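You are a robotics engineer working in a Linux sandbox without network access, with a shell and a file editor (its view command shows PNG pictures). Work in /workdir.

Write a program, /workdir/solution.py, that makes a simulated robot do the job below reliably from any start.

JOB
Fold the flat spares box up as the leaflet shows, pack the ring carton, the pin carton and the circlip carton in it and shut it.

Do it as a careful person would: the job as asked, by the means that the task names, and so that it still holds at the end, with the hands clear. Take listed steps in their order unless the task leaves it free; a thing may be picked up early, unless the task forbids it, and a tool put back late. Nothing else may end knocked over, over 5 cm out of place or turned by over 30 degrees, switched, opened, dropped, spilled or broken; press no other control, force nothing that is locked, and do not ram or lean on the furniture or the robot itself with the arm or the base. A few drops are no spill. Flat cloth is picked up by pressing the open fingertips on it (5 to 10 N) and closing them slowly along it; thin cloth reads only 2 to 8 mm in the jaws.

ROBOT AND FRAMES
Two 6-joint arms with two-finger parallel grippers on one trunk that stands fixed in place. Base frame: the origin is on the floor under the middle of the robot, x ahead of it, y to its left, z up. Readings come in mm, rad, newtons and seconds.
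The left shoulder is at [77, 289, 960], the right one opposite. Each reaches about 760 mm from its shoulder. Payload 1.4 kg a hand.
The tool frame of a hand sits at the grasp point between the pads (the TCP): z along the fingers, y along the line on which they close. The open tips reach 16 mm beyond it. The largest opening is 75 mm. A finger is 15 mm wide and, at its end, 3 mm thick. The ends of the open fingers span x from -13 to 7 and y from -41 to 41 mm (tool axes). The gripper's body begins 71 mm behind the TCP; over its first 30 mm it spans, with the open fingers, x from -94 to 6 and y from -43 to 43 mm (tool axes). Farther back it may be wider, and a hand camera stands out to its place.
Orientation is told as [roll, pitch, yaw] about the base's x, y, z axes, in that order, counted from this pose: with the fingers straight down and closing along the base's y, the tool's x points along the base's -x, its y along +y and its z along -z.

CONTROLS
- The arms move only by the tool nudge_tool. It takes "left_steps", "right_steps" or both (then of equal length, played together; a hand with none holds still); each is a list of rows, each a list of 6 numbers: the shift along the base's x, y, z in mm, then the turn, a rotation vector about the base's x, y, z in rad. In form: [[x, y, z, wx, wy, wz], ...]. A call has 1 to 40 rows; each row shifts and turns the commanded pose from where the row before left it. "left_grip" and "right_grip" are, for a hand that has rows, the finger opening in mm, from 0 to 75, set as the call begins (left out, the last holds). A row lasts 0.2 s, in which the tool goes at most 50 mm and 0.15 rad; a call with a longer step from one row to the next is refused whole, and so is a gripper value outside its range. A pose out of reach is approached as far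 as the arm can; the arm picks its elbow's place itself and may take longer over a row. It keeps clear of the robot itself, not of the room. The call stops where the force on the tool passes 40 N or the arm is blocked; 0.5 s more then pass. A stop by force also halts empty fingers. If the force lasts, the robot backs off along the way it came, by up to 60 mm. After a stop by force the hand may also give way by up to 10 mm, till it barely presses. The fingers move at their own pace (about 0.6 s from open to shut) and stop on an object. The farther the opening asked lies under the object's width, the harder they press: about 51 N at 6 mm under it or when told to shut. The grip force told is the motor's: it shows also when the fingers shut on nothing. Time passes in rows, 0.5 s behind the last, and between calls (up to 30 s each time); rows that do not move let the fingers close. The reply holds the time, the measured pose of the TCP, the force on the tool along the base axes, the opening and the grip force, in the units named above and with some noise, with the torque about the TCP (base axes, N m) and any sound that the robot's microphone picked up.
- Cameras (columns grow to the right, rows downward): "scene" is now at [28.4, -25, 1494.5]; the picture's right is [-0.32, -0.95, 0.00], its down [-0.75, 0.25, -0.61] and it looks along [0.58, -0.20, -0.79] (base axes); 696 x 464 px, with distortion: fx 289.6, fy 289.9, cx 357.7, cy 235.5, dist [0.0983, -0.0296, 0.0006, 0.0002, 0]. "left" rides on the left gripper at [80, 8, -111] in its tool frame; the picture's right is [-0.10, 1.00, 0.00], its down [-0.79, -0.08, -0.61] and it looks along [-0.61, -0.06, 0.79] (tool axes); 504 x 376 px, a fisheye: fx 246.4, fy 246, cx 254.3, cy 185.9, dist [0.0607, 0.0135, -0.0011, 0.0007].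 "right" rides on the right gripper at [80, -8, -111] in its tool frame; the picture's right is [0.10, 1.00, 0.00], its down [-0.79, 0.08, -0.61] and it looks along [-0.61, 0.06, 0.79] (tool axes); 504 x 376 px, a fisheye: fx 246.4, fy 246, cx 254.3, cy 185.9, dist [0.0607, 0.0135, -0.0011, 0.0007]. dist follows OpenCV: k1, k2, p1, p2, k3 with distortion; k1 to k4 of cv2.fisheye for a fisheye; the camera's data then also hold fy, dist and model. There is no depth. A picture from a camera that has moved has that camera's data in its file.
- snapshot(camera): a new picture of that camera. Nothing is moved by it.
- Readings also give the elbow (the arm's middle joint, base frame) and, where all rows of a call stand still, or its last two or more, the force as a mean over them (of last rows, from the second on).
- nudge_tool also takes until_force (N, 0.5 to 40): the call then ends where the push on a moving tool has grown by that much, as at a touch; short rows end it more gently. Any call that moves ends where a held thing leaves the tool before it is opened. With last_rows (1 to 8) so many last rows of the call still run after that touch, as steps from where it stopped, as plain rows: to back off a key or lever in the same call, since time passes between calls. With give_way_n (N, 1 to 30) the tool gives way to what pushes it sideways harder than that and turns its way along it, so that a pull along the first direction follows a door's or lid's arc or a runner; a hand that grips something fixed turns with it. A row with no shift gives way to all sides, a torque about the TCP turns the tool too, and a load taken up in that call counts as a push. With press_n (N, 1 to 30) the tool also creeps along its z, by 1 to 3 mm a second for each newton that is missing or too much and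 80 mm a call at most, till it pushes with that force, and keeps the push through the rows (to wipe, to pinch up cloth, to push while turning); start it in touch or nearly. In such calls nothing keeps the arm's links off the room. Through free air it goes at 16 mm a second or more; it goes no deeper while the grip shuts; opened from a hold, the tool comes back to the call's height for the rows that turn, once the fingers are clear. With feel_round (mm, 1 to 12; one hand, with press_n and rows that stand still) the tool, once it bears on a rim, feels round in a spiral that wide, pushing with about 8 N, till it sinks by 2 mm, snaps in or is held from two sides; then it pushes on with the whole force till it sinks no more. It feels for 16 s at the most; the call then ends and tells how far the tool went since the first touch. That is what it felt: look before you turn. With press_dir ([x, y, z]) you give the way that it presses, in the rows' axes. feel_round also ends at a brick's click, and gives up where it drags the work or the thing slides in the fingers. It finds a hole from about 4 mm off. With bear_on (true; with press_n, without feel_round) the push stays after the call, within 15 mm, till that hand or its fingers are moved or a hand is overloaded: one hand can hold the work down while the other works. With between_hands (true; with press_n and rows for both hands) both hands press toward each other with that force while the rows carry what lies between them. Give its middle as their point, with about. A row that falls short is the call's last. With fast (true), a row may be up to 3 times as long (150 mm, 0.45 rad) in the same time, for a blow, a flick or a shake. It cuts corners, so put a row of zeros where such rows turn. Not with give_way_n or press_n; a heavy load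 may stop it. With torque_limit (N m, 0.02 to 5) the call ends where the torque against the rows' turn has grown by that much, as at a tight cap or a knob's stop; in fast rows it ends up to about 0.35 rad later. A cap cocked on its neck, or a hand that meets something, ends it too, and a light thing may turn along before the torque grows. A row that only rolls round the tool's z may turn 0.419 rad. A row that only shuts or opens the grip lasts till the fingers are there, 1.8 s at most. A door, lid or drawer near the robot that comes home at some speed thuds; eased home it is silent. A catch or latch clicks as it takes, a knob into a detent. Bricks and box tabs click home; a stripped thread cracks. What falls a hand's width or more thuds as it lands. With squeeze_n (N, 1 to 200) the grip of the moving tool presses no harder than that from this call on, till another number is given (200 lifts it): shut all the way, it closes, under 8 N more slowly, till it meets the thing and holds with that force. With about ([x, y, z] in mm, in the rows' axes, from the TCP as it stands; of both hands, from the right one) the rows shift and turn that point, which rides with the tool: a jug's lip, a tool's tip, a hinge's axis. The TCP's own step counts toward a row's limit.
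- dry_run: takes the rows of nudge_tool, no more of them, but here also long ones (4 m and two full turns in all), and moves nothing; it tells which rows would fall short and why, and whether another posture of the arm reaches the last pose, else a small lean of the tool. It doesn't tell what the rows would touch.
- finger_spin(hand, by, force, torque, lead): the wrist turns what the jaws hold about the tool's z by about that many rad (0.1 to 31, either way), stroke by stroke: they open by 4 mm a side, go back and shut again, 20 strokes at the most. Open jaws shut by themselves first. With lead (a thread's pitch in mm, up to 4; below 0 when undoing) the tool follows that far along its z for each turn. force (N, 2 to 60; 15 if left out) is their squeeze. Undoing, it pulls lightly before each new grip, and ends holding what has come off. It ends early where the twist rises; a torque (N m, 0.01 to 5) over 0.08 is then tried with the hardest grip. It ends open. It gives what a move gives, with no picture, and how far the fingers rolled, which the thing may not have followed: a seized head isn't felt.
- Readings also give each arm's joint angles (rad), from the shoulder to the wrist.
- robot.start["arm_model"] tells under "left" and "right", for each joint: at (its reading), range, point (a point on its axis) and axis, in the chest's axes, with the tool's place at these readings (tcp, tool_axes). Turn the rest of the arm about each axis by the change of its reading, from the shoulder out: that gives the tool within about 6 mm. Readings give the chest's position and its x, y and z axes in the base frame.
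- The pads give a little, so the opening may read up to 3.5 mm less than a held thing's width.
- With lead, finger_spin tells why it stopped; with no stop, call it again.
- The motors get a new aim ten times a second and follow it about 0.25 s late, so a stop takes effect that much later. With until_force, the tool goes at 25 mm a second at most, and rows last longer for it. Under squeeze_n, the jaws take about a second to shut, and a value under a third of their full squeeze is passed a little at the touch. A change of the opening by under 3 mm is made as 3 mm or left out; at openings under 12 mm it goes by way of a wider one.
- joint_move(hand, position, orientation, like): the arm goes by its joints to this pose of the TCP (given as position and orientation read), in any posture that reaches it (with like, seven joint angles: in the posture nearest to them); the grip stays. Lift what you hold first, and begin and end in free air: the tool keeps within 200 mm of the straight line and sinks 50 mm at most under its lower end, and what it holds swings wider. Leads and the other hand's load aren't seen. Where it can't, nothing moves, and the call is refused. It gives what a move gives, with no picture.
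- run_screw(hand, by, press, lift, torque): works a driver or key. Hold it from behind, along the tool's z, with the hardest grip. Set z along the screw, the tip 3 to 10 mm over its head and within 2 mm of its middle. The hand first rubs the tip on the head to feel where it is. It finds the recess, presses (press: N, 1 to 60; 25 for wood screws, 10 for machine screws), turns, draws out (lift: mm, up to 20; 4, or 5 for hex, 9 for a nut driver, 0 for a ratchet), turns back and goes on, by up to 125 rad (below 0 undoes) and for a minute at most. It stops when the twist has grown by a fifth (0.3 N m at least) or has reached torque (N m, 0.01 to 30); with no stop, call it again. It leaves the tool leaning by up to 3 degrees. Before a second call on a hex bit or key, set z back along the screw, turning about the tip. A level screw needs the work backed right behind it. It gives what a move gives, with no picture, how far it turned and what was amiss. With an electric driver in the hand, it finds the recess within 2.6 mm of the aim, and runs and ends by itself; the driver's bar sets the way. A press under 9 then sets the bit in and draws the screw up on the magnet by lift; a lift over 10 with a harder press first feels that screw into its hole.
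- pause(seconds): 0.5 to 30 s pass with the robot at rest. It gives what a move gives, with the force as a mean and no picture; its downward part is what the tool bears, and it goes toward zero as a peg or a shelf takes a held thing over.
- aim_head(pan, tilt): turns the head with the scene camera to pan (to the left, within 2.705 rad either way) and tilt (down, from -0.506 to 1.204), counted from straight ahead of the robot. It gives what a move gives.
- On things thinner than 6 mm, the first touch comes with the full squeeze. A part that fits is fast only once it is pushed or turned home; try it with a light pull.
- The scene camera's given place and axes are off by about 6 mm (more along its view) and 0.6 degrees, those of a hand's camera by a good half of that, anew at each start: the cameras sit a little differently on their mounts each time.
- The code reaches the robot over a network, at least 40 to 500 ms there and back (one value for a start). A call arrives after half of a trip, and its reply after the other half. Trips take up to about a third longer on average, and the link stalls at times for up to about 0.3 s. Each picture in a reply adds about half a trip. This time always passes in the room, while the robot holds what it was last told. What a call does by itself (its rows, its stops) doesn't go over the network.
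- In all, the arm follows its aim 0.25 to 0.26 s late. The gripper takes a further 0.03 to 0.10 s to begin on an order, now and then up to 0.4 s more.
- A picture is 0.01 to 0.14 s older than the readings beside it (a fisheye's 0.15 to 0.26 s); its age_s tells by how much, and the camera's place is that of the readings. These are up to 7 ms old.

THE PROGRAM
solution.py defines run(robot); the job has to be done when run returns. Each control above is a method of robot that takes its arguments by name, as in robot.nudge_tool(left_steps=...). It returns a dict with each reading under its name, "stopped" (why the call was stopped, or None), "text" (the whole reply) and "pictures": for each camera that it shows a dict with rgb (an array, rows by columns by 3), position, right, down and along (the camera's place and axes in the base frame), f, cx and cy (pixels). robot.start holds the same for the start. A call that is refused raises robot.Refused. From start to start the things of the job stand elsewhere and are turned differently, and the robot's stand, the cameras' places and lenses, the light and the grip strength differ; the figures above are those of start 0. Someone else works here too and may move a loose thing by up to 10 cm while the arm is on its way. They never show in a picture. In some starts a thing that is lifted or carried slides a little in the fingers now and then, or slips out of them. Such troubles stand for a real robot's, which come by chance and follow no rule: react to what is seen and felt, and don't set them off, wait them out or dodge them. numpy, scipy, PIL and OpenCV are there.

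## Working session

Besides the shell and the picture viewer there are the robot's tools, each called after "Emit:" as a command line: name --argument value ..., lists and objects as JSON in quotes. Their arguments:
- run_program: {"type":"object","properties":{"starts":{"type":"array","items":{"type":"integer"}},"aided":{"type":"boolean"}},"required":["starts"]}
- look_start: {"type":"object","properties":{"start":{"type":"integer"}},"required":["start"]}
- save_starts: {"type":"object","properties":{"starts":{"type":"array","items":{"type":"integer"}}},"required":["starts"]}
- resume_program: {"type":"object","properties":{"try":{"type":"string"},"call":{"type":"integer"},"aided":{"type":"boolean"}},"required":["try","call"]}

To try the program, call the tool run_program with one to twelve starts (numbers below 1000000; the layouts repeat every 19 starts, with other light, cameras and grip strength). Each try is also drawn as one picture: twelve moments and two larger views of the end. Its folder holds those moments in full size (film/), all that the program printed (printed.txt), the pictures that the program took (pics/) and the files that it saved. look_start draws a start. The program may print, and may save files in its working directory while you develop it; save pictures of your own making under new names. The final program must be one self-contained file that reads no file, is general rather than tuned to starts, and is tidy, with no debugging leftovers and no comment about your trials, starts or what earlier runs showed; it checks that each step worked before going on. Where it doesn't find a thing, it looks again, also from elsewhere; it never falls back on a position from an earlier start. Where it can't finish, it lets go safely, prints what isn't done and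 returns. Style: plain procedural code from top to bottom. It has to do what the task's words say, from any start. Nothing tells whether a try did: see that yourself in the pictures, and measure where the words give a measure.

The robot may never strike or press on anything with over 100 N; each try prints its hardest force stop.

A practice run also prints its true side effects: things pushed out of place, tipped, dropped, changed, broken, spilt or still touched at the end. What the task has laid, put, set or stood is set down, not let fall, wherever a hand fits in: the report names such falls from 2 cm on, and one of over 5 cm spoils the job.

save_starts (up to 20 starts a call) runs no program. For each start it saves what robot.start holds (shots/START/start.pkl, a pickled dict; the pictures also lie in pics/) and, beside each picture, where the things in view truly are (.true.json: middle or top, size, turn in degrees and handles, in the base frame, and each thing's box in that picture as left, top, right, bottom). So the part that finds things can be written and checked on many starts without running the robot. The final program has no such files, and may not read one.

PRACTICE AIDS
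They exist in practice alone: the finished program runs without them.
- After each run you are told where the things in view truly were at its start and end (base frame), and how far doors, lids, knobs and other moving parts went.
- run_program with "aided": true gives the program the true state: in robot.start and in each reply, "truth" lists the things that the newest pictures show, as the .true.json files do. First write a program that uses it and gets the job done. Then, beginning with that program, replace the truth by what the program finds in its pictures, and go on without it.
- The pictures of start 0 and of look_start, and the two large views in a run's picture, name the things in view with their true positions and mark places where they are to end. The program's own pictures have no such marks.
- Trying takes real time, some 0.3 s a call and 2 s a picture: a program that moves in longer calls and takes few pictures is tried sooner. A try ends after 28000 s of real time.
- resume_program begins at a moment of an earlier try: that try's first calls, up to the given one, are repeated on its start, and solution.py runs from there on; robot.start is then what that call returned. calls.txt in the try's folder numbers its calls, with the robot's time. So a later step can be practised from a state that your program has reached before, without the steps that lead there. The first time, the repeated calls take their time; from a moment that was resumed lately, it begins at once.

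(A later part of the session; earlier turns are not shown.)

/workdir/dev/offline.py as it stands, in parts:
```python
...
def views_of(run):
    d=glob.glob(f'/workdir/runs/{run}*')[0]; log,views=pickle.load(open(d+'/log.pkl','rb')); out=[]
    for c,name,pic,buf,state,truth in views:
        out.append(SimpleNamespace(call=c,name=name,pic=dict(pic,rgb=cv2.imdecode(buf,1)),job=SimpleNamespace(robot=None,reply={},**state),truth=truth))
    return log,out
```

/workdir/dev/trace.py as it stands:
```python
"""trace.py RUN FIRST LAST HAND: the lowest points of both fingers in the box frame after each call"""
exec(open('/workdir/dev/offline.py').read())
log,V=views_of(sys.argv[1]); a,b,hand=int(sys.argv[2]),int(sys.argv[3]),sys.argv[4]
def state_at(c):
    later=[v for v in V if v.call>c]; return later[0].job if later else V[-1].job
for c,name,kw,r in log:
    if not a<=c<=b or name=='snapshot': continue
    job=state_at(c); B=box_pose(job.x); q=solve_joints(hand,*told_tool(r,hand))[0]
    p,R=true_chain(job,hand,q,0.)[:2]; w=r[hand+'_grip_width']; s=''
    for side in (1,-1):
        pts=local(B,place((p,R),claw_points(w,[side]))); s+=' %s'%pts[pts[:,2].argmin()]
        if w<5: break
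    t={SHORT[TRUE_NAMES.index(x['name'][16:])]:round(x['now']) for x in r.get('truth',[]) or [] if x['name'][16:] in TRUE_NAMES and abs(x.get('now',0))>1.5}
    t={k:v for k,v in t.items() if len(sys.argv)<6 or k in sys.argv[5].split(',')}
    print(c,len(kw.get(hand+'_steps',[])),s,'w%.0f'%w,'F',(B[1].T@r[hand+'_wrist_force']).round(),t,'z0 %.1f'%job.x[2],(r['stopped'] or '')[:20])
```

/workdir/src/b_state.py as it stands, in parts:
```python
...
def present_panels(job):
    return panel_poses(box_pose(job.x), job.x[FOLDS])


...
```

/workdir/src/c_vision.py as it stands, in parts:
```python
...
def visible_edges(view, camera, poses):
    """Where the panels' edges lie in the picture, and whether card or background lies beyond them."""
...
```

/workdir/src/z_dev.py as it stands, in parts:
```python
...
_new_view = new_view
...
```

```bash
cd /workdir && python3 dev/trace.py 090_start45 588 607 left bk,lid,flp | cut -c1-130; echo;  python3 dev/trace.py 090_start45 596 607 right bk,lid,flp | cut -c1-130; echo; grep -v '^$' runs/090_start52/out.txt | sed -n '/--- shut_box/,$p' | cut -c1-150;  python3 dev/trace.py 090_start52 592 625 left bk,lid,flp | cut -c1-130
```

```text
588 4  [ 32.3 185.3  77.1] [ 32.1 125.5 126.3] w75 F [-5.  4.  1.] {'lid': 25, 'flp': 54, 'bk': 52} z0 742.2 
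589 4  [ 34.3 155.2  82.2] [ 34.6  94.2 129.8] w75 F [-6.  5. -0.] {'lid': 29, 'flp': 54, 'bk': 63} z0 742.2 
590 4  [ 34.  125.9  78.7] [ 34.   63.5 124.5] w75 F [-5.  6.  1.] {'lid': 32, 'bk': 76, 'flp': 54} z0 742.2 
591 4  [24.6 93.9 69.5] [ 24.   31.3 115. ] w75 F [-5.  5.  1.] {'lid': 33, 'bk': 90, 'flp': 54} z0 742.2 
592 4  [25.9 73.2 50.4] [25.1  9.9 94.9] w75 F [-6.  7.  2.] {'lid': 53, 'bk': 90, 'flp': 54} z0 742.2 
593 0  [25.9 73.1 50.2] [25.1  9.8 94.7] w75 F [-4.  5.  2.] {'lid': 54, 'bk': 90, 'flp': 54} z0 742.2 
594 0  [26.2 72.9 50.1] [25.4  9.6 94.6] w75 F [-5.  6.  3.] {'lid': 54, 'flp': 54, 'bk': 90} z0 742.2 
595 4  [39.  74.8 48.1] [39.7 11.3 92.5] w75 F [-3.  3. 10.] {'lid': 55, 'flp': 54, 'bk': 91} z0 742.2 
596 4  [28.1 75.1 47.7] [28.6 11.6 91.9] w75 F [-2.  3. 13.] {'lid': 55, 'flp': 54, 'bk': 91} z0 742.2 
597 4  [27.9 75.5 47.3] [28.4 12.3 91.3] w74 F [-3.  1. 14.] {'lid': 55, 'flp': 54, 'bk': 91} z0 742.2 
598 4  [39.  75.7 47.2] [39.5 12.4 91.1] w74 F [-5.  2. 14.] {'lid': 55, 'flp': 54, 'bk': 90} z0 742.2 
599 4  [36.  91.9 21. ] [36.9 25.2 60.2] w75 F [ 1. -1.  7.] {'flp': 54, 'bk': 90, 'lid': 77} z0 742.2 
601 0  [25.6 90.7 19.6] [26.3 24.  58.8] w75 F [-1. -1.  5.] {'flp': 54, 'bk': 90, 'lid': 78} z0 742.1 
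602 4  [25.4 90.4 19. ] [25.9 23.8 58.3] w75 F [-0.  1.  6.] {'flp': 65, 'bk': 90, 'lid': 79} z0 742.1 
603 4  [25.2 90.3 18.7] [25.8 23.8 58.1] w75 F [0. 0. 5.] {'flp': 69, 'bk': 90, 'lid': 79} z0 742.1 
604 4  [25.1 89.9 18.7] [25.5 23.4 58.3] w75 F [-0.  1.  6.] {'flp': 69, 'bk': 91, 'lid': 79} z0 742.1 
605 4  [25.2 89.6 18.9] [25.8 23.3 58.7] w75 F [-1.  4.  6.] {'flp': 69, 'bk': 91, 'lid': 79} z0 742.1 
606 4  [25.7 89.9 18.8] [26.2 23.5 58.6] w75 F [-1.  4.  5.] {'flp': 69, 'bk': 91, 'lid': 79} z0 742.1 
607 4  [26.  90.1 19. ] [26.6 23.8 58.9] w75 F [1. 2. 5.] {'flp': 69, 'bk': 91, 'lid': 79} z0 742.1 

596 0  [ -2.4 -98.5  73. ] w0 F [11. -3. -1.] {'lid': 55, 'flp': 54, 'bk': 91} z0 742.2 
597 0  [ -2.3 -98.4  73.1] w0 F [11. -3. -1.] {'lid': 55, 'flp': 54, 'bk': 91} z0 742.2 
598 0  [ -2.3 -98.3  73.2] w0 F [10. -2. -0.] {'lid': 55, 'flp': 54, 'bk': 90} z0 742.2 
599 0  [ -2.4 -98.2  73.3] w0 F [ 9. -2. -1.] {'flp': 54, 'bk': 90, 'lid': 77} z0 742.2 
601 4  [ -5.4 -92.4  44.2] w0 F [ 1. -1.  3.] {'flp': 54, 'bk': 90, 'lid': 78} z0 742.1 
602 4  [ -3.9 -81.6  38.4] w0 F [ 2. -3.  3.] {'flp': 65, 'bk': 90, 'lid': 79} z0 742.1 
603 4  [ -4.  -78.4  34.2] w0 F [ 3. -5.  4.] {'flp': 69, 'bk': 90, 'lid': 79} z0 742.1 
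604 4  [ -3.9 -77.3  34.3] w0 F [ 3. -6.  5.] {'flp': 69, 'bk': 91, 'lid': 79} z0 742.1 
605 4  [ -3.2 -75.1  34.1] w0 F [-1. -6.  3.] {'flp': 69, 'bk': 91, 'lid': 79} z0 742.1 
606 4  [ -3.1 -74.2  34.2] w0 F [ 3. -8.  3.] {'flp': 69, 'bk': 91, 'lid': 79} z0 742.1 
607 4  [ -2.9 -73.8  34.2] w0 F [ 1. -8.  2.] {'flp': 69, 'bk': 91, 'lid': 79} z0 742.1 

--- shut_box at call 579, clock 1297
 579 >> shut flap: l 0.0/0.7 at 0.0 z [   0.   -0. -100.] hold [-50. -69.] [  0.  62. -79.] var 0.0 0s
 581 r 173/191 box 397 42 y-1 (-1 +4 +0)
 586 l 82/91 box 397 42 y-1 (-1 +3 +0) rim 86/77 in 93/102
       pushed 99% 1.1 N  rim 89 in 90 bk 91 lid 50
       pushed 100% 1.6 N  lid 64
 600 r 98/100 box 397 42 y-1 (-1 +5 +0) rim 89/77MISS in 90/102MISS
       pushed 94% 4.9 N  bk 88 lid 68 flp 112
       pushed 75% 5.6 N  be- 89 lid 74
       pushed 100% 4.3 N  lid 80 flp 108
       pushed 74% 4.0 N  lid 83 flp 104
       pushed 100% 5.0 N  lid 94 flp 85
 625 r 106/110 89/126 83/100 box 397 48 y-1 (-1 +3 +0) rim 89/77MISS in 90/102MISS lid 95/105
--- end at call 625, clock 1372
592 4  [ -4.8 131.8  84. ] [ -5.7  70.8 131. ] w74 F [ 7.  1. -1.] {'lid': 28, 'flp': 53, 'bk': 73} z0 741.5 
593 4  [  4.3 103.7  73.3] [  3.8  41.2 118.4] w74 F [-0.  2.  4.] {'lid': 30, 'bk': 86, 'flp': 53} z0 741.5 
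594 4  [ 4.8 80.1 56.8] [  4.4  17.  100.9] w74 F [0. 1. 4.] {'lid': 46, 'bk': 91, 'flp': 53} z0 741.5 
595 4  [-5.4 79.1 50.1] [-5.6 15.8 93.8] w74 F [-1.  2.  5.] {'lid': 50, 'bk': 91, 'flp': 53} z0 741.5 
596 0  [-5.5 79.1 49.6] [-5.5 15.6 93.1] w74 F [-1.  2.  5.] {'lid': 51, 'bk': 91, 'flp': 53} z0 741.5 
597 0  [-5.3 79.3 49.1] [-5.4 15.7 92.5] w74 F [-1.  2.  5.] {'lid': 51, 'bk': 91, 'flp': 53} z0 741.5 
598 4  [-5.1 76.  38. ] [-5.2 12.4 81.4] w74 F [1. 2. 5.] {'lid': 60, 'flp': 53, 'bk': 91} z0 741.5 
599 4  [-3.7 77.4 33.6] [-4.9 13.6 77. ] w75 F [1. 1. 5.] {'lid': 64, 'flp': 53, 'bk': 91} z0 741.5 
601 0  [-3.3 76.1 32.9] [-4.8 12.3 76.3] w75 F [ 0. -0.  4.] {'flp': 53, 'lid': 64, 'bk': 91} z0 741.5 
602 4  [-3.7 75.3 32.8] [-5.3 11.7 76.2] w74 F [0. 1. 5.] {'flp': 63, 'lid': 64, 'bk': 90} z0 741.5 
603 4  [-3.8 75.4 32.3] [-5.4 11.8 75.6] w74 F [-2.  2.  4.] {'flp': 75, 'lid': 66, 'bk': 90} z0 741.5 
604 4  [-3.8 75.4 32.3] [-5.4 11.8 75.6] w74 F [0. 2. 5.] {'flp': 87, 'lid': 66, 'bk': 90} z0 741.5 
605 4  [-3.8 75.3 32.3] [-5.4 11.7 75.6] w74 F [-1.  2.  3.] {'flp': 99, 'lid': 66, 'bk': 89} z0 741.5 
606 4  [-3.8 75.4 32.3] [-5.4 11.8 75.7] w74 F [-2.  3.  6.] {'flp': 112, 'lid': 66, 'bk': 89} z0 741.5 
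607 4  [-3.8 75.6 32.5] [-5.5 12.2 76.1] w74 F [-5.  4.  5.] {'flp': 112, 'lid': 66, 'bk': 89} z0 741.5 
608 4  [-3.4 76.4 32.4] [-5.3 13.1 75.8] w74 F [-5.  4.  5.] {'flp': 112, 'lid': 68, 'bk': 88} z0 741.5 
609 0  [-3.5 76.7 32.3] [-5.3 13.2 75.8] w74 F [-5.  4.  4.] {'flp': 113, 'lid': 68, 'bk': 87} z0 741.5 
610 4  [-4.1 80.8 30.3] [-4.3 16.8 73.8] w75 F [-1.  1. 11.] {'flp': 112, 'lid': 70, 'bk': 86} z0 741.5 
611 4  [-4.7 79.  30. ] [-5.  15.3 73.5] w75 F [ 1.  3. 10.] {'flp': 112, 'lid': 70, 'bk': 86} z0 741.5 
612 4  [-4.8 79.4 27.2] [-5.2 15.4 70.7] w75 F [-1.  2. 10.] {'flp': 112, 'bk': 85, 'lid': 73} z0 741.5 
613 4  [-4.8 79.  27.1] [-5.2 15.2 70.5] w75 F [ 0.  3. 10.] {'flp': 112, 'bk': 85, 'lid': 74} z0 741.5 
614 0  [-4.8 78.9 26.9] [-5.2 15.1 70.3] w75 F [-0.  3.  9.] {'flp': 112, 'bk': 85, 'lid': 74} z0 741.5 
615 4  [-4.5 78.1 23.8] [-5.  14.3 67.4] w75 F [0. 3. 8.] {'flp': 110, 'bk': 86, 'lid': 76} z0 741.5 
616 4  [-4.2 78.2 19.5] [-4.7 14.2 62.7] w75 F [-0.  2.  8.] {'flp': 108, 'bk': 86, 'lid': 80} z0 741.5 
617 0  [-4.2 78.1 19.3] [-4.7 14.1 62.5] w75 F [-0.  2.  8.] {'flp': 108, 'bk': 86, 'lid': 80} z0 741.5 
618 4  [-4.4 78.3 16.4] [-4.8 14.2 59.4] w75 F [-0.  2.  8.] {'flp': 104, 'bk': 86, 'lid': 83} z0 741.5 
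619 0  [-3.8 80.   9.9] [-4.4 15.2 51.7] w75 F [1. 1. 5.] {'bk': 87, 'lid': 90, 'flp': 89} z0 741.5 
620 4  [-3.5 81.6  3.2] [-3.5 17.2 46.4] w75 F [1. 0. 9.] {'bk': 88, 'lid': 94, 'flp': 85} z0 741.5 
621 0  [-3.7 81.3  2.3] [-3.5 17.  45.6] w75 F [0. 1. 8.] {'bk': 88, 'lid': 95, 'flp': 85} z0 741.5 
622 10  [-1.1 91.1 56.6] [ -1.9  27.5 100.1] w74 F [-0. -1. -3.] {'bk': 88, 'lid': 95, 'flp': 85} z0 741.5 
```

```bash
cd /workdir && sed -n 1,190p src/f_clear.py; ls runs/090_start56/pics | tail -22 | tr '\n' ' '
```

```text
# ---------------------------------------------------------------- keeping clear

FINGER_BALLS = np.array([[x, y, z, r] for xs, y, z, r in (
    ((-4, 3), 1.4, 13, 3), ((-8.5, -2.5, 3.5), 1.9, 7, 3.5), ((-13.5, -5.5, 3), 3, 0, 4.5),
    ((-20.5, -9, 2.5), 4.2, -9, 5.5), ((-28, -13, 2), 5.8, -20, 7), ((-39.5, -19.5, 0.5), 8.3, -34, 9.5),
    ((-63, -42, -21, -1.5), 12, -51, 13)) for x in xs])
BODY_BALLS = np.array([[x, y, -79, 18] for x in (-78, -52, -26, -1) for y in (-31, 0, 31)]
                      + [[-44, 0, z, 36] for z in (-115, -150, -180)]
                      + [[88, 0, -122, 32], [50, 0, -120, 13], [22, 0, -120, 16]])
# Rows: the joint at which a link begins, a share of its length, the radius, and a shift along the wrist's axis.
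LINK_BALLS = np.array([[3, 1, 32, 85], [3, 1, 33, 45], [3, 0.5, 42, 0], [3, 0, 45, 0], [2, 0.85, 42, 0],
                       [2, 0.65, 45, 0], [2, 0.45, 50, 0], [2, 0.22, 60, 0], [2, 0, 68, 0], [1, 0.7, 48, 0],
                       [1, 0.45, 48, 0]])
RADII = np.concatenate([FINGER_BALLS[:, 3], FINGER_BALLS[:, 3], BODY_BALLS[:, 3], LINK_BALLS[:, 2]])
FINGER_SIDE = np.repeat([1, -1, 0], [len(FINGER_BALLS)] * 2 + [len(BODY_BALLS) + len(LINK_BALLS)])
NEAR_TIP = np.concatenate([FINGER_BALLS[:, 2] > -12] * 2 + [np.zeros(len(BODY_BALLS) + len(LINK_BALLS), bool)])
CAMERA_BALL = 2 * len(FINGER_BALLS) + len(BODY_BALLS) - 3
COARSE = ~NEAR_TIP | (RADII == 4.5)
SHELF_POSE, SHELF_HALF = (np.array([0.0, 0.0, 852.0]), np.eye(3)), np.array([168.0, 425.0, 28.0])
WIDE, PINCH_OPENING = 75.0, 38.0


def arm_balls(hand, q, position, rot, opening):
    """Middles of the balls that cover a hand at these poses, and its arm."""
    fingers = [FINGER_BALLS[:, :3] * [1, side, 1] for side in (1, -1)]
    spread = (rot[..., 1] * np.asarray(opening)[..., None] / 2)[..., None, :] * FINGER_SIDE[:-len(LINK_BALLS), None]
    points, axes = chain(hand, q)[2:]
    first, share = LINK_BALLS[:, 0].astype(int), LINK_BALLS[:, 1:2]
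    links = points[..., first, :] * (1 - share) + points[..., first + 1, :] * share + axes[..., 4:5, :] * LINK_BALLS[:, 3:]
    return np.concatenate([position[..., None, :] + spread + turned(rot, np.vstack(fingers + [BODY_BALLS[:, :3]])), links], -2)


def present_balls(job, hand):
    arm = job.arms[hand]
    return arm_balls(hand, arm.q, *tool_pose(job, hand), arm.opening)


def shelf_gaps(balls):
    gaps = block_gaps(SHELF_POSE, SHELF_HALF, balls) - RADII - 6
    gaps[..., -2:] = np.inf
    return gaps


def room_gaps(job, balls):
    """Each ball's distance from the table, the robot's shelf, the leaflet and the loose cartons."""
    gaps = np.minimum(shelf_gaps(balls) + RADII, thing_gaps(job, balls))
    own_arm = np.linalg.norm(balls[..., -6:, :] - balls[..., CAMERA_BALL, None, :], axis=-1) - RADII[-6:]
    gaps[..., CAMERA_BALL] = np.minimum(gaps[..., CAMERA_BALL], own_arm.min(-1, initial=999))
    return np.minimum(gaps, np.where(NEAR_TIP, np.inf, balls[..., 2] - job.x[2] - HALF_CARD)) - RADII


def card_gaps(poses, balls, touched=(), touching=NEAR_TIP):
    """Each ball's distance from the raised panels. Balls marked in touching may meet the touched ones;
    a name with ~ before it is left out altogether."""
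    gaps = np.full(balls.shape[:-1], 99.0)
    heights = balls[..., 2] - RADII
    for panel, pose in zip(PANELS, poses):
        top = (panel.corners @ pose[1][2, :2]).max() + pose[0][2]
        if top > poses[0][0][2] + 2 and "~" + panel.name not in touched:
            near = (heights < top + 25) & ~(touching & (panel.name in touched))
            gaps[near] = np.minimum(gaps[near], panel_distance(panel, pose, balls[near]))
    return np.where(gaps < 99, gaps - RADII, gaps)


def arms_gap(balls, others):
    """Least distance of each set of balls from the sets of the other arm."""
    a = balls[..., COARSE, :].astype(np.float32)
    b = others[..., COARSE, :].reshape(-1, 3).astype(np.float32)
    squares = (a * a).sum(-1)[..., None] + (b * b).sum(-1) - 2 * a @ b.T
    gaps = np.sqrt(np.maximum(squares, 0)) - np.resize(RADII[COARSE], len(b)).astype(np.float32)
    return (gaps.min(-1) - RADII[COARSE]).min(-1)


def crowding(gap, least, ample):
    """A cost that is 0 for an ample gap, 1 for the least that will do, and soon far more below it."""
    short = np.maximum(ample - gap, 0) / (ample - least)
    return short ** 2 + 30 * np.maximum(short - 1, 0)


def aimed_balls(hand, q, forces, opening):
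    """The balls where the motors aim while they push, which the robot keeps clear of itself, and the joints' room."""
    aims = q + push_offset(hand, q, forces)
    return arm_balls(hand, aims, *chain(hand, aims)[:2], opening), np.minimum(aims - JOINT_LOW, JOINT_HIGH - aims).min(-1)


def path_costs(job, hand, positions, rots, opening, stages, forces, touched=(), touching=NEAR_TIP):
    """Rates candidate paths (first axis). stages has the panels' poses at each step (second axis)."""
    q, room = motor_joints(job, hand, positions, rots)
    costs = crowding(room.min(1), 0.06, 0.35) + 40 * (np.abs(np.diff(q, axis=1)) > 1.2).any((1, 2))
    keep = np.flatnonzero(costs < 6)
    balls = arm_balls(hand, q[keep], positions[keep], rots[keep], opening)
    gaps = room_gaps(job, balls)
    for k, poses in enumerate(stages):
        gaps[:, k] = np.minimum(gaps[:, k], card_gaps(poses, balls[:, k], touched, touching))
    costs = costs[keep] + crowding((gaps / np.where(FINGER_SIDE != 0, 1.0, 2.0)).min((1, 2), initial=99), 3, 10)
    keep, balls, costs = keep[costs < 8], balls[costs < 8], costs[costs < 8]
    aimed, room = aimed_balls(hand, q[keep], np.broadcast_to(forces, q.shape[:2] + np.shape(forces)[-1:])[keep], opening)
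    costs += crowding(room.min(1), 0.03, 0.12) + crowding(shelf_gaps(aimed).min((1, 2), initial=99), 6, 22)
    costs += crowding(MOST_LEAD - lead_size(aimed[..., 0, :] - balls[..., 0, :]).max(1, initial=0), -8, 20)
    costs += job.variety * job.random.random(len(costs))
    return SimpleNamespace(keep=keep, costs=costs, balls=balls, aimed=aimed)


def hand_gaps(job, hand, q, opening, poses):
    """The balls of a free hand at these joint positions, and its clearance at each."""
    position, rot = true_chain(job, hand, q, 0.0)[:2]
    balls = arm_balls(hand, q, position, rot, opening)
    gaps = np.minimum(room_gaps(job, balls), card_gaps(poses, balls)).min(1)
    gaps = np.minimum(gaps, (balls[:, NEAR_TIP, 2].min(1) - table_height(job) - 6))
    if job.arms[hand].load is not None:
        load = position[:, None] + turned(rot, job.arms[hand].load)
        apart = [panel_distance(panel, pose, load) for panel, pose in zip(PANELS, poses)]
        gaps = np.minimum(gaps, np.min(apart + [thing_gaps(job, load), load[..., 2] - table_height(job)], (0, 2)))
    other = job.arms[OTHER[hand]]
    aimed = aimed_balls(OTHER[hand], other.aim, np.zeros(3), other.opening)[0]
    return balls, np.minimum(gaps, arms_gap(balls, np.array([present_balls(job, OTHER[hand]), aimed])) - 12)


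def random_step(job, hand, q):
    """Joint positions near q, more often higher up and nearer to where the hand parks."""
    random = job.random
    position, rot = true_chain(job, hand, q, 0.0)[:2]
    home = motor_joints(job, hand, *park_pose(hand))[0]
    way = (EZ * random.uniform(0.2, 1) + unit((ARM_BASE[hand] - position) * [1, 1, 0]) * random.uniform(0, 0.7)
           + random.normal(0, 0.35, 3) * [1, 1, 0])
    step, room = motor_joints(job, hand, position + random.uniform(20, 110) * way, rot)
    if room < 0.1 or random.random() < 0.3:
        step = q + (home - q) * random.uniform(0, 0.5, 6) + random.normal(0, 0.08, 6) - [0, 0.1, 0, 0, 0, 0]
    return np.clip(step, JOINT_LOW + [0.1, 0.1, 0.45, 0.1, 0.1, 0.1], JOINT_HIGH - 0.1)


def find_route(job, hand, goal, opening, detour):
    """Joint positions through which the hand gets clear of everything to the joints goal."""
    start, poses = job.arms[hand].q, present_panels(job)
    ends, end_gaps = hand_gaps(job, hand, np.array([start, goal]), opening, poses)

    def clear(a, b, slack):
        balls, gaps = hand_gaps(job, hand, np.linspace(a, b, int(np.abs(b - a).max() / 0.04) + 2), opening, poses)
        need = np.linalg.norm(balls[:, None] - ends, axis=-1).max(-1) * 0.2 + np.minimum(end_gaps, 15) - 3
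        return (gaps >= np.minimum(need.min(1), 18) - slack).all()

    trees, route = ([[start]], [[goal]]), [start, goal]
    for attempt in range(1200):
        slack = attempt / 100
        if attempt == 0 and not detour and clear(start, goal, slack):
            break
        tree, other = trees[attempt % 2], trees[1 - attempt % 2]
        branch = tree[job.random.integers(len(tree))]
        step = random_step(job, hand, branch[-1])
        if clear(branch[-1], step, slack):
            tree.append(branch + [step])
            meeting = other[job.random.integers(len(other) // 2, len(other))]
            if clear(step, meeting[-1], slack):
                route = (tree[-1] + meeting[::-1])[::1 - 2 * (attempt % 2)]
                break
    else:
        raise Failed(f"no clear way was found for the {hand} hand")
    short = [0, 1] if detour else [0]
    while short[-1] < len(route) - 1:
        short.append(next((k for k in range(len(route) - 1, short[-1] + 1, -1)
                           if clear(route[short[-1]], route[k], slack)), short[-1] + 1))
    return [route[k] for k in short]


def route_poses(job, hand, route):
    """Poses along a route of joint positions, one for each row, that slow down toward its end."""
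    fine = np.concatenate([np.linspace(a, b, 30) for a, b in zip(route, route[1:])])
    tips = chain(hand, fine)[0]
    length = np.r_[0, np.cumsum(np.maximum(np.abs(np.diff(fine, axis=0)).max(1) / 0.1,
                                           np.linalg.norm(np.diff(tips, axis=0), axis=1) / 34) + 1e-6)]
    share = np.sin(np.linspace(0, 1.25, int(length[-1] * 1.2) + 3)[1:]) / np.sin(1.25)
    q = np.stack([np.interp(share * length[-1], length, fine[:, j]) for j in range(6)], 1)
    return true_chain(job, hand, q, 0.0)[:2]


def travel(job, hand, pose, grip=None):
    """Takes a free hand to a pose by a clear route, and by another if the robot declines the first."""
    goal, room = motor_joints(job, hand, *pose)
    if room < -0.03:
        raise Failed(f"the {hand} hand cannot reach where it is needed")
    for attempt in range(3):
        opening = job.arms[hand].opening
        route = find_route(job, hand, goal, opening if grip is None else max(grip, opening), attempt)
        stopped = follow(job, {hand: route_poses(job, hand, route)}, {hand: grip}, free=True)
        if not stopped:
            return
        if stopped != "out of reach":
            break
    raise Failed(f"the {hand} hand was stopped on its way")

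730_right.json 730_right.png 732_right.json 732_right.png 739_left.json 739_left.png 752_right.json 752_right.png 785_right.json 785_right.png 786_left.json 786_left.png 787_scene.json 787_scene.png 793_scene.json 793_scene.png 794_left.json 794_left.png 795_right.json 795_right.png 797_scene.json 797_scene.png 
```

View /workdir/runs/090_start56/film.png

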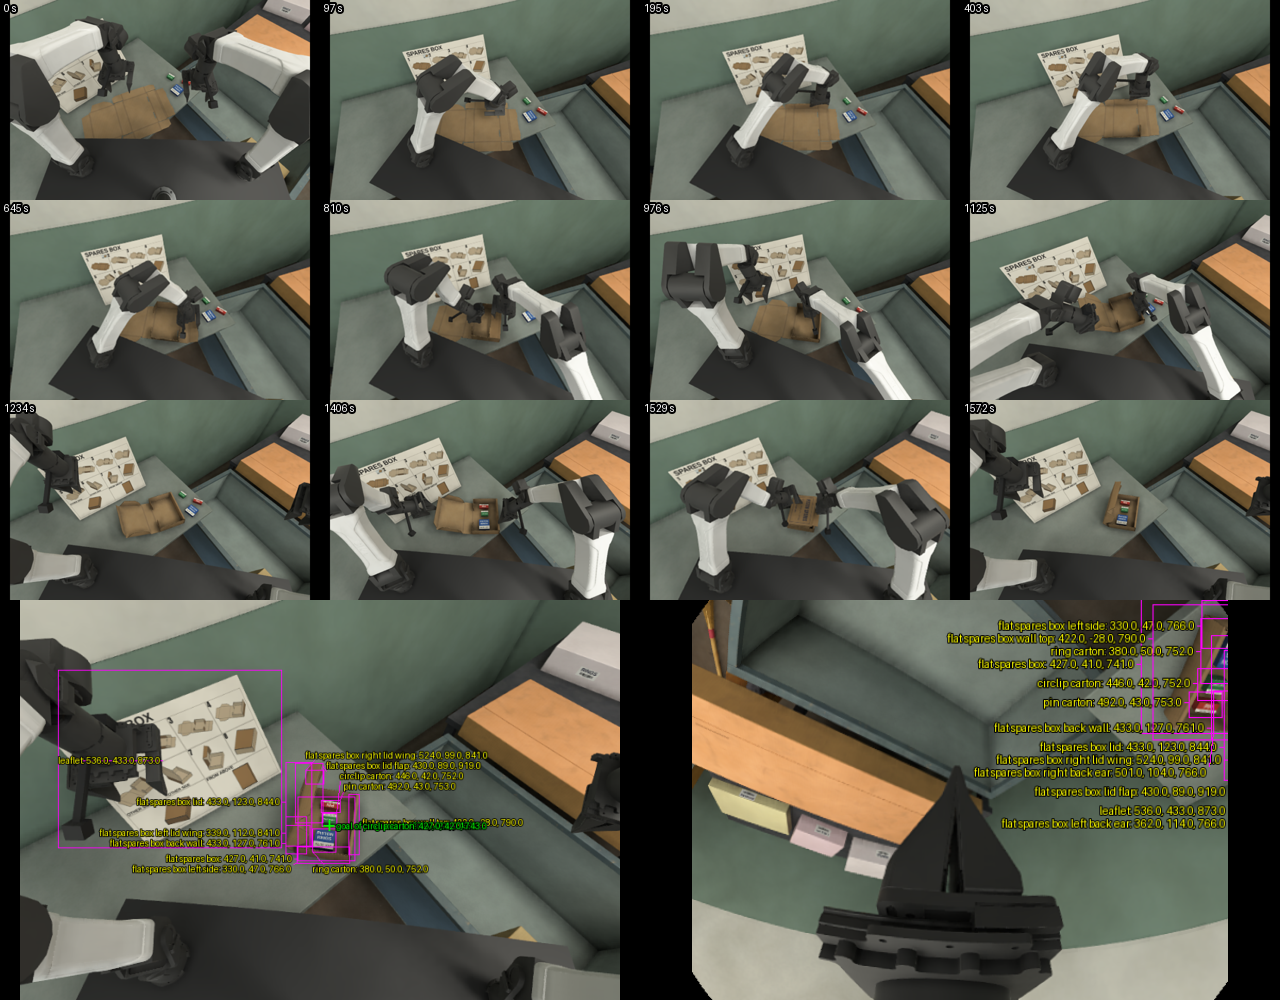

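```bash
cd /workdir && python3 dev/trace.py 090_start56 674 679 left bk,lid,flp | cut -c1-130; python3 dev/trace.py 090_start56 705 724 right bk,lid,flp | cut -c1-130; python3 dev/trace.py 090_start56 705 712 left bk,lid,flp | cut -c1-130; cat > dev/pic.py <<'E'
"""pic.py RUN CALL...: the views taken at these calls with the model's edges drawn in"""
exec(open('/workdir/dev/offline.py').read())
log,V=views_of(sys.argv[1]); out=[]
for c in map(int,sys.argv[2:]):
    v=min(V,key=lambda v:abs(v.call-c)); view=_new_view(v.job,v.name,v.pic); im=np.ascontiguousarray(v.pic['rgb'][...,::-1])
    e=visible_edges(view,view.camera,present_panels(v.job))
    im=cv2.resize(im,None,fx=1.4,fy=1.4)
    for p in e.pixels: cv2.circle(im,tuple(((p+.5)*1.4).astype(int)),1,(0,255,0),-1)
    cv2.putText(im,'%d %s'%(v.call,v.name),(5,20),0,0.6,(0,0,255),2)
    out.append(cv2.resize(im,(705,526)) if v.name=='scene' else im[:526,:705])
out+=[out[0]*0]*(len(out)%2)
cv2.imwrite('/workdir/pic.png',np.vstack([np.hstack(out[i:i+2]) for i in range(0,len(out),2)]))
E
python3 dev/pic.py 090_start56 660 661
```

```text
674 0  [-56.4 385.1 282.1] [-42.5 308.9 282.4] w75 F [-1.  1. -2.] {'bk': 14, 'flp': 56} z0 743.5 
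675 14  [ -6.2 313.4   6.8] [ -5.5 258.6  61.4] w75 F [ 0. -1.  3.] {'flp': 56, 'lid': 11} z0 743.5 
677 5  [ -4.9 298.5  -1.4] [  2.9 245.2  53.8] w75 F [-9. 15. 23.] {'flp': 56, 'lid': 11, 'bk': 14} z0 743.5 
678 4  [  8.8 287.8   1.4] [ 11.3 231.3  54.3] w75 F [ 1. -1.  1.] {'flp': 56, 'lid': 12, 'bk': 14} z0 743.5 stopped in row 3 (le
679 4  [ -8.3 312.5  43.7] [ -1.1 257.1  97.3] w75 F [-1. -2. -4.] {'flp': 56, 'lid': 12} z0 743.5 
705 6  [  -3.  -106.1   76.4] w0 F [-0.  1. -3.] {'lid': 58, 'flp': 56, 'bk': 91} z0 743.5 
706 9  [ -6.2 -98.8  72. ] w0 F [ 7.  2. -2.] {'lid': 58, 'flp': 56, 'bk': 91} z0 743.5 
707 0  [ -3.9 -99.5  71.5] w0 F [ 8.  2. -2.] {'flp': 56, 'lid': 69, 'bk': 91} z0 743.5 
709 2  [-10.1 -94.7  50.8] w0 F [-0. -1.  2.] {'flp': 56, 'lid': 70, 'bk': 91} z0 743.5 
710 4  [ -3.3 -82.2  53.6] w0 F [-6. -6.  1.] {'flp': 65, 'lid': 69, 'bk': 90} z0 743.5 
711 4  [ -3.5 -74.   46.9] w0 F [-7. -6.  2.] {'flp': 79, 'lid': 69, 'bk': 90} z0 743.5 
712 4  [ -3.1 -68.4  43.8] w0 F [-7. -8.  1.] {'flp': 82, 'lid': 70, 'bk': 91} z0 743.5 
713 4  [ -3.7 -65.   42.3] w0 F [ -7. -10.   1.] {'flp': 83, 'lid': 70, 'bk': 91} z0 743.5 
714 4  [ -4.9 -62.7  42.1] w0 F [ -6. -10.   1.] {'flp': 83, 'lid': 70, 'bk': 91} z0 743.5 
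715 4  [ -5.7 -60.9  42.1] w0 F [ -6. -12.   2.] {'flp': 83, 'lid': 70, 'bk': 91} z0 743.5 
716 4  [ -6.2 -59.7  42. ] w0 F [ -6. -12.   2.] {'flp': 83, 'lid': 70, 'bk': 91} z0 743.5 
717 4  [ -6.8 -58.5  42.3] w0 F [ -5. -12.   0.] {'flp': 83, 'lid': 71, 'bk': 91} z0 743.5 
718 4  [ -6.9 -58.1  42.2] w0 F [ -5. -12.   2.] {'flp': 83, 'lid': 71, 'bk': 91} z0 743.5 
719 2  [ -3.6 -61.4  56.1] w0 F [ 1. -2. -5.] {'flp': 86, 'lid': 68, 'bk': 91} z0 743.5 
720 0  [ -3.3 -61.8  56.4] w0 F [ 0. -1. -6.] {'flp': 86, 'lid': 68, 'bk': 91} z0 743.5 
721 0  [ -3.3 -63.4  56. ] w0 F [ 1. -3. -6.] {'flp': 84, 'lid': 68, 'bk': 91} z0 743.5 
722 0  [ -3.5 -64.2  56. ] w0 F [ 1. -3. -7.] {'flp': 82, 'lid': 68, 'bk': 91} z0 743.5 
723 2  [ -3.  -64.9  54.5] w0 F [ 5.  0. -2.] {'flp': 82, 'lid': 69, 'bk': 90} z0 743.5 
724 0  [  1.3 -67.1  54.8] w0 F [ 6.  0. -3.] {'flp': 82, 'lid': 70, 'bk': 90} z0 743.5 
705 0  [32.7 73.7 45.5] [29.9  9.8 89.2] w75 F [-5.  5.  4.] {'lid': 58, 'flp': 56, 'bk': 91} z0 743.5 
706 0  [33.  73.5 45.5] [30.2  9.5 89.2] w75 F [-5.  5.  4.] {'lid': 58, 'flp': 56, 'bk': 91} z0 743.5 
707 4  [35.7 73.5 30.4] [34.   9.5 74.1] w75 F [-1.  2.  7.] {'flp': 56, 'lid': 69, 'bk': 91} z0 743.5 
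709 0  [35.7 73.7 29.7] [34.6  9.6 73.3] w75 F [0. 0. 5.] {'flp': 56, 'lid': 70, 'bk': 91} z0 743.5 
710 4  [38.3 72.9 30.9] [36.8  9.  74.7] w75 F [-1.  1.  6.] {'flp': 65, 'lid': 69, 'bk': 90} z0 743.5 
711 4  [38.4 72.9 30.9] [36.9  9.  74.7] w75 F [-0.  1.  5.] {'flp': 79, 'lid': 69, 'bk': 90} z0 743.5 
712 4  [40.3 75.4 30.6] [39.1 11.3 74.1] w75 F [0. 3. 4.] {'flp': 82, 'lid': 70, 'bk': 91} z0 743.5 
```

View /workdir/pic.png

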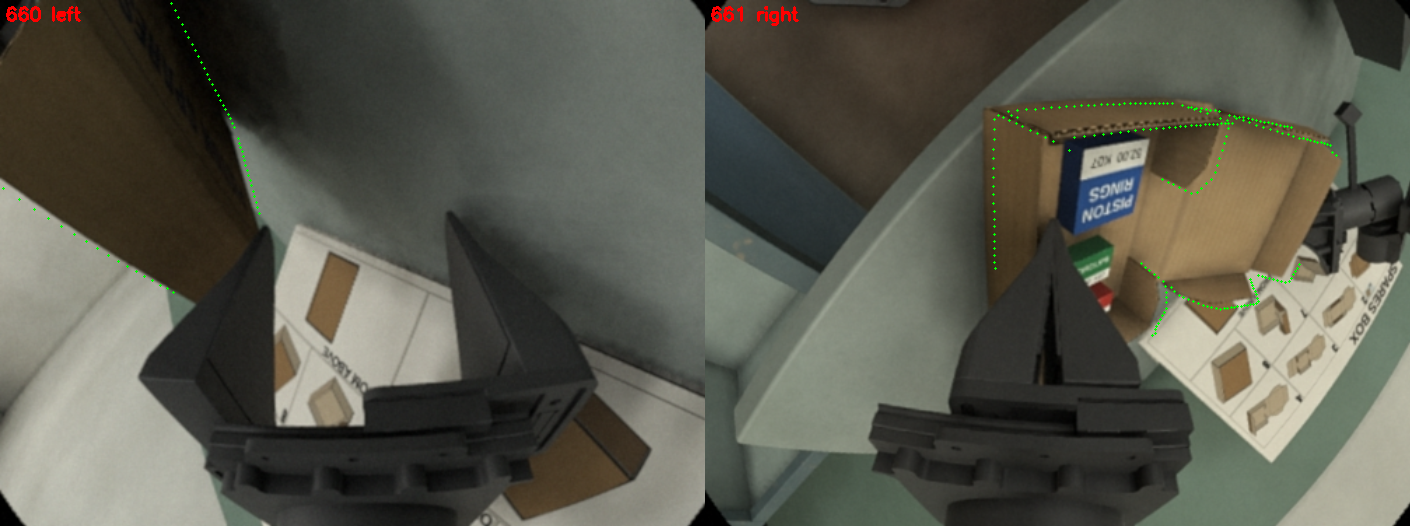

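```bash
cd /workdir && cat src/m_pack.py; grep -v '^$' runs/090_start48/out.txt | sed -n '/--- square_back/,/--- shut_box/p' | grep -v "pushed\|^ *[0-9]* [lrA] [0-9]" | cut -c1-150
```

```text
# ---------------------------------------------------------------- packing

CARTON_SQUEEZE, CARRY_HEIGHT = 7.0, 70.0
CLEAR_MIDDLE, CLEAR_HALF = np.array([0.0, 4.0]), np.array([83.0, 53.0])  # the floor that wings and flap leave free


def carton_grips(twist, lean, tilt):
    """Tool rotations in a carton's frame. The fingers lean along its held faces and tilt across them."""
    return spin(2, twist) @ spin(1, -lean) @ spin(0, tilt) @ DOWN


def grip_positions(rots, middles, base, opening):
    """Tool positions at which the fingers' ends lie round cartons at middles that stand at the height base."""
    claws = turned(rots, claw_points(0))
    lowest = claws[..., 2].min(-1)
    low = (claws[..., 2] < lowest[..., None] + 9)[..., None]
    positions = middles - (claws * low).sum(-2) / low.sum(-2)
    positions[..., 2] = base + 3.5 - lowest + np.abs(rots[..., 2, 1]) * opening / 2
    return positions


def floor_slots(job, name):
    """Places (u, v, turn) on the box's floor for a carton, and their costs, which are least at the box's ends."""
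    size = CARTON_SIZE[name]
    slots = grid_points(np.arange(-72, 73, 8), [-20, -8, 4, 16, 28], np.arange(4) * np.pi / 2)
    half = np.abs(spin(2, slots[:, 2]) @ size)[:, :2] / 2
    spare = CLEAR_HALF - np.abs(slots[:, :2] - CLEAR_MIDDLE) - half
    costs = 0.03 * spare[:, 0] + 0.1 * (half[:, 0] - half.min()) + 0.01 * np.abs(slots[:, 1] - CLEAR_MIDDLE[1])
    for other, (middle, axes) in job.packed.items():
        gaps = np.abs(slots[:, :2] - middle[:2]) - half - (np.abs(axes) @ CARTON_SIZE[other])[:2] / 2
        costs += crowding(gaps.max(1), 5, 16)
    keep = (spare.min(1) > 4) & (costs < 5)
    return slots[keep], costs[keep] - costs[keep].min(initial=5)


def table_slots(job, name):
    """Free places (u, v, turn) on the table from which a carton is easy to take, and their costs."""
    spots = grid_points(np.arange(275, 520, 15), np.arange(-330, 330, 15), [job.x[2]])
    spots = spots[[cv2.pointPolygonTest(job.footing, (x, y), True) > -8 for x, y, _ in spots]]
    others = SimpleNamespace(**{**vars(job), "packed": [name, *job.packed]})
    card = [panel_distance(panel, pose, spots + up * EZ) for panel, pose in zip(PANELS, present_panels(job)) for up in (0, 40)]
    costs = (crowding(np.min(card + [thing_gaps(others, spots)], 0), 55, 95)
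             + ((spots[:, 0] - 380) / 150) ** 2 + np.linalg.norm(spots - job.cartons[name][0], axis=1) / 400)
    best = np.argsort(costs)[:12]
    turns = np.arange(0, 360, 20) * DEG
    slots = [[u, v, angle] for u, v, _ in local(box_pose(job.x), spots[best]) for angle in turns]
    return np.reshape(slots, (-1, 3)), np.repeat(costs[best], len(turns))


def over_carton(positions, rots):
    """Where the hand waits before it takes a carton: a little above it, and from there back along the fingers."""
    return positions + 24 * EZ + rots[..., 2] * (CARRY_HEIGHT - 24) / rots[..., 2:, 2]


def rate_reaches(job, hand, starts, positions, rots, opening):
    """Costs of going down from starts to these poses."""
    paths = np.stack([starts, positions + 24 * EZ, positions], 1)
    rated = path_costs(job, hand, paths, np.repeat(rots[:, None], 3, 1), opening, [present_panels(job)] * 3, np.zeros(3))
    balls = local(box_pose(job.x), rated.balls[:, -1])
    for name, pose in job.packed.items():
        gaps = block_gaps(pose, CARTON_SIZE[name] / 2, balls) - RADII
        rated.costs += crowding(gaps.min(1, initial=99), 2, 8)
    costs = np.full(len(positions), np.inf)
    costs[rated.keep] = rated.costs
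    return costs


def plan_pack(job, move):
    size, (middle, axes) = CARTON_SIZE[move.name], job.cartons[move.name]
    slots, slot_costs = move.slots(job, move.name)
    leans = np.arange(-49, 50, 7) * DEG
    twists, tilts, _ = grid_points([0, -12, 12], [0, -8, 8, -15, 15], [0]).T * DEG
    slot, drop_lean = np.divmod(np.arange(len(slots) * len(leans)), len(leans))
    best = NO_PLAN
    for hand in HANDS if len(slots) else ():
        for quarter in range(4):
            width = size[1 - quarter % 2]
            opening = min(width + 24, WIDE)
            grips = carton_grips(twists[:, None] + quarter * np.pi / 2, leans, tilts[:, None])
            picks = axes @ grips.reshape(-1, 3, 3)
            ends = grip_positions(picks, middle, table_height(job), opening)
            pick_costs = (rate_reaches(job, hand, over_carton(ends, picks), ends, picks, opening).reshape(-1, len(leans))
                          + leans ** 2 + ((twists / (12 * DEG)) ** 2 + (tilts * (width + 16) / 7) ** 2)[:, None])
            askew = pick_costs.min(1).argmin()
            if pick_costs.min() >= best.total:
                continue
            turns = spin(2, slots[slot, 2]) @ grips[askew, drop_lean]
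            drops = box_pose(job.x)[1] @ turns
            ends = grip_positions(drops, in_box(job, slots[slot] * [1, 1, 0]), job.x[2] + HALF_CARD, width + 9)
            costs = (rate_reaches(job, hand, ends + CARRY_HEIGHT * EZ, ends, drops, width + 9) + slot_costs[slot]
                     + pick_costs[askew, :, None] + ((leans[:, None] - leans[drop_lean]) / (12 * DEG)) ** 2)
            i, k = np.unravel_index(costs.argmin(), costs.shape)
            if costs[i, k] < best.total:
                best = SimpleNamespace(hand=hand, total=costs[i, k], width=width, opening=opening,
                                       rot=axes @ grips[askew, i], slot=slots[slot[k]], drop_rot=turns[k])
    return best


def pick_carton(job, name, plan):
    """Takes a carton up. Returns False if it lies elsewhere than the plan thought."""
    hand, (middle, axes) = plan.hand, job.cartons[name]
    position = grip_positions(plan.rot, middle, table_height(job), plan.opening)
    travel(job, hand, (over_carton(position, plan.rot), plan.rot), plan.opening)
    wait(job, 0.5)
    if not find_carton(job, take_view(job, hand), name, middle, 130):
        del job.cartons[name]
        return False
    order = 4 if name == "ring" else 2
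    twist = wrap(order * heading_of(axes.T @ job.cartons[name][1][:, 0])) / order
    if np.linalg.norm(job.cartons[name][0] - middle) > 22 or abs(twist) > 14 * DEG:
        return False
    middle, axes, rot = job.cartons[name][0], spin(2, twist) @ axes, spin(2, twist) @ plan.rot
    position = grip_positions(rot, middle, table_height(job), plan.opening)
    slide(job, hand, (position + 24 * EZ, rot), 14)
    settle(job, hand, (position + 24 * EZ, rot))
    slide(job, hand, (position, rot), 7)
    del job.cartons[name]
    shut_jaws(job, hand, CARTON_SQUEEZE)
    check_load(job, plan)
    job.arms[hand].load = local(tool_pose(job, hand), place((middle, axes), CARTON_POINTS * CARTON_SIZE[name]))
    slide(job, hand, (position + 24 * EZ, rot), 10)
    slide(job, hand, (over_carton(position, rot), rot), 14)
    check_load(job, plan)
    return True


def check_load(job, plan):
    if not plan.width - 6 < job.arms[plan.hand].opening < plan.width + 7:
        raise Failed("a carton is not in the jaws")


def drop_pose(job, plan):
    """The point of the tool and its load that will touch the floor first, where it is to be, and the tool's rotation."""
    rot = box_pose(job.x)[1] @ plan.drop_rot
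    load = job.arms[plan.hand].load
    lowest = min((load @ rot[2]).min(), rot[2] @ lowest_point(rot))
    tip = load.mean(0) + (lowest - load.mean(0) @ rot[2]) * rot[2]
    return in_box(job, [*plan.slot[:2], HALF_CARD]), rot, tip


def pack_carton(job, move, plan):
    hand = plan.hand
    if job.arms[hand].holds is not None:
        stand_off(job, hand)
    park(job, OTHER[hand])
    if not pick_carton(job, move.name, plan):
        return
    point, rot, tip = drop_pose(job, plan)
    travel(job, hand, at_tip(point + CARRY_HEIGHT * EZ, rot, tip))
    check_load(job, plan)
    glance(job, hand)
    point, rot, tip = drop_pose(job, plan)
    settle(job, hand, at_tip(point + 58 * EZ, rot, tip), tip)
    slide(job, hand, at_tip(point + 18 * EZ, rot, tip), 12, tip=tip)
    check_load(job, plan)
    touch_down(job, hand, point, rot, tip)
    through(job, hand, [tip_place(job, hand, tip) + 0.5 * EZ] * 2, rot, tip)
    open_jaws(job, hand, job.arms[hand].opening + 10)
    slide(job, hand, at_tip(point + (CARRY_HEIGHT + 10) * EZ, rot, tip), 12, tip=tip)
    loosen(job, 1.5)
    find_carton(job, look(job, hand), move.name, point, 60)


def lies_inside(job, name):
    corners = local(box_pose(job.x), place(job.cartons[name], CARTON_POINTS * CARTON_SIZE[name]))
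    return (np.abs(corners[:, :2] - CLEAR_MIDDLE) < CLEAR_HALF + 5).all()


def pack_move(job, name):
    """A carton that lies too near or too far to be packed in one go is first put down at a better place."""
    move = SimpleNamespace(planner=plan_pack, player=pack_carton, liked=FLAT_STANDS + WING_STANDS, fair=3.0,
                           panel="lid", name=name, slots=floor_slots)
    if not 280 < job.cartons[name][0][0] < 520 and plan_pack(job, move).total > move.fair:
        move.slots, move.fair = table_slots, np.inf
    return move


def pack_cartons(job):
    for name in CARTON_SIZE:
        for attempt in range(9):
            if name not in job.cartons:
                let_go(job)
                if search_cartons(job, [name]):
                    raise Failed(f"the {name} carton was not found")
            if lies_inside(job, name):
                box, (middle, axes) = box_pose(job.x), job.cartons[name]
                job.packed[name] = local(box, middle), box[1].T @ axes
                break
            try_move(job, pack_move(job, name), attempt // 2)
        else:
            raise Failed(f"the {name} carton is not in the box")


--- square_back_ears at call 402, clock 824
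 402 >> stroke back ear-: l 0.0/1.7 at [-141.  110.] z [-10. -22. -97.] hold [  0. -20.] [ -1.  31. -95.] var 0.0 1s
 420 >> stroke back ear+: l 0.1/1.7 at [141. 110.] z [ 12. -21. -97.] hold [-64. -20.] [ 15.  13. -98.] var 0.0 1s
--- raise_back at call 437, clock 890
 437 >> lift flap: l 0.0/0.9 at [ 40. 292.] z [  0. -10. -99.] hold [  0. -20.] [ 15.  13. -98.] var 0.0 0s
 456 >> grip lid: l 0.3/2.5 at [-40 234] z [  0. -62. -79.] hold [-32.  20.] [  0.  41. -91.] var 0.0 1s
--- fold_wings at call 474, clock 958
 474 !! the hands cannot get at the box 
 482 >> slide l at [  0. -68.  24.] from [354. 150.  15.] to [410. 165.  82.]
 493 >> grip wing-: l 0.6/1.6 at [-122  220] z [  0. -57. -82.] hold [-50. -68.] [ 64.  -0. -77.] var 0.5 2s
 517 >> grip wing+: l 0.6/0.6 at [122 220] z [-34. -54. -77.] hold [-50. -68.] [0. 0. 0.] var 0.0 0s
 532 >> slide l at [  0. -68.  24.] from [410. 167.  83.] to [425.  60.  82.]
 546 >> grip flap: r 2.1/3.2 at [-20 272] z [ 50. -69. -52.] hold [ 25. -68.] [-50.  -0. -87.] var 0.0 8s
--- pack_cartons at call 567, clock 1162
 567 >> pack lid: r 0.0/0.1 at [-48.   4.   2.] z [  9.  -8. -99.] hold [0, 0] [ -0.   0. 100.] var 0.0 1s
 595 >> pack lid: l 0.0/6.5 at [-251.   74.    6.] z [-16.  55. -82.] hold [0, 0] [  0.   0. 100.] var 0.0 1s
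 599 >> pack lid: r 0.0/2.1 at [-251.   74.    3.] z [-11.  57. -81.] hold [0, 0] [  0.   0. 100.] var 0.0 1s
   [612] stopped in row 4 (right hand): the held thing left the tool; the commanded pose is now the measured one
 612 !! a carton is not in the jaws 
 623 >> pack lid: l 0.0/2.5 at [64. -8.  2.] z [-36.  46. -81.] hold [0, 0] [  0.  -0. 100.] var 0.5 1s
 651 >> pack lid: r 0.0/0.1 at [16.  4.  2.] z [  2. -36. -93.] hold [0, 0] [ -0.  -0. 100.] var 0.0 1s
--- shut_box at call 677, clock 1344
```

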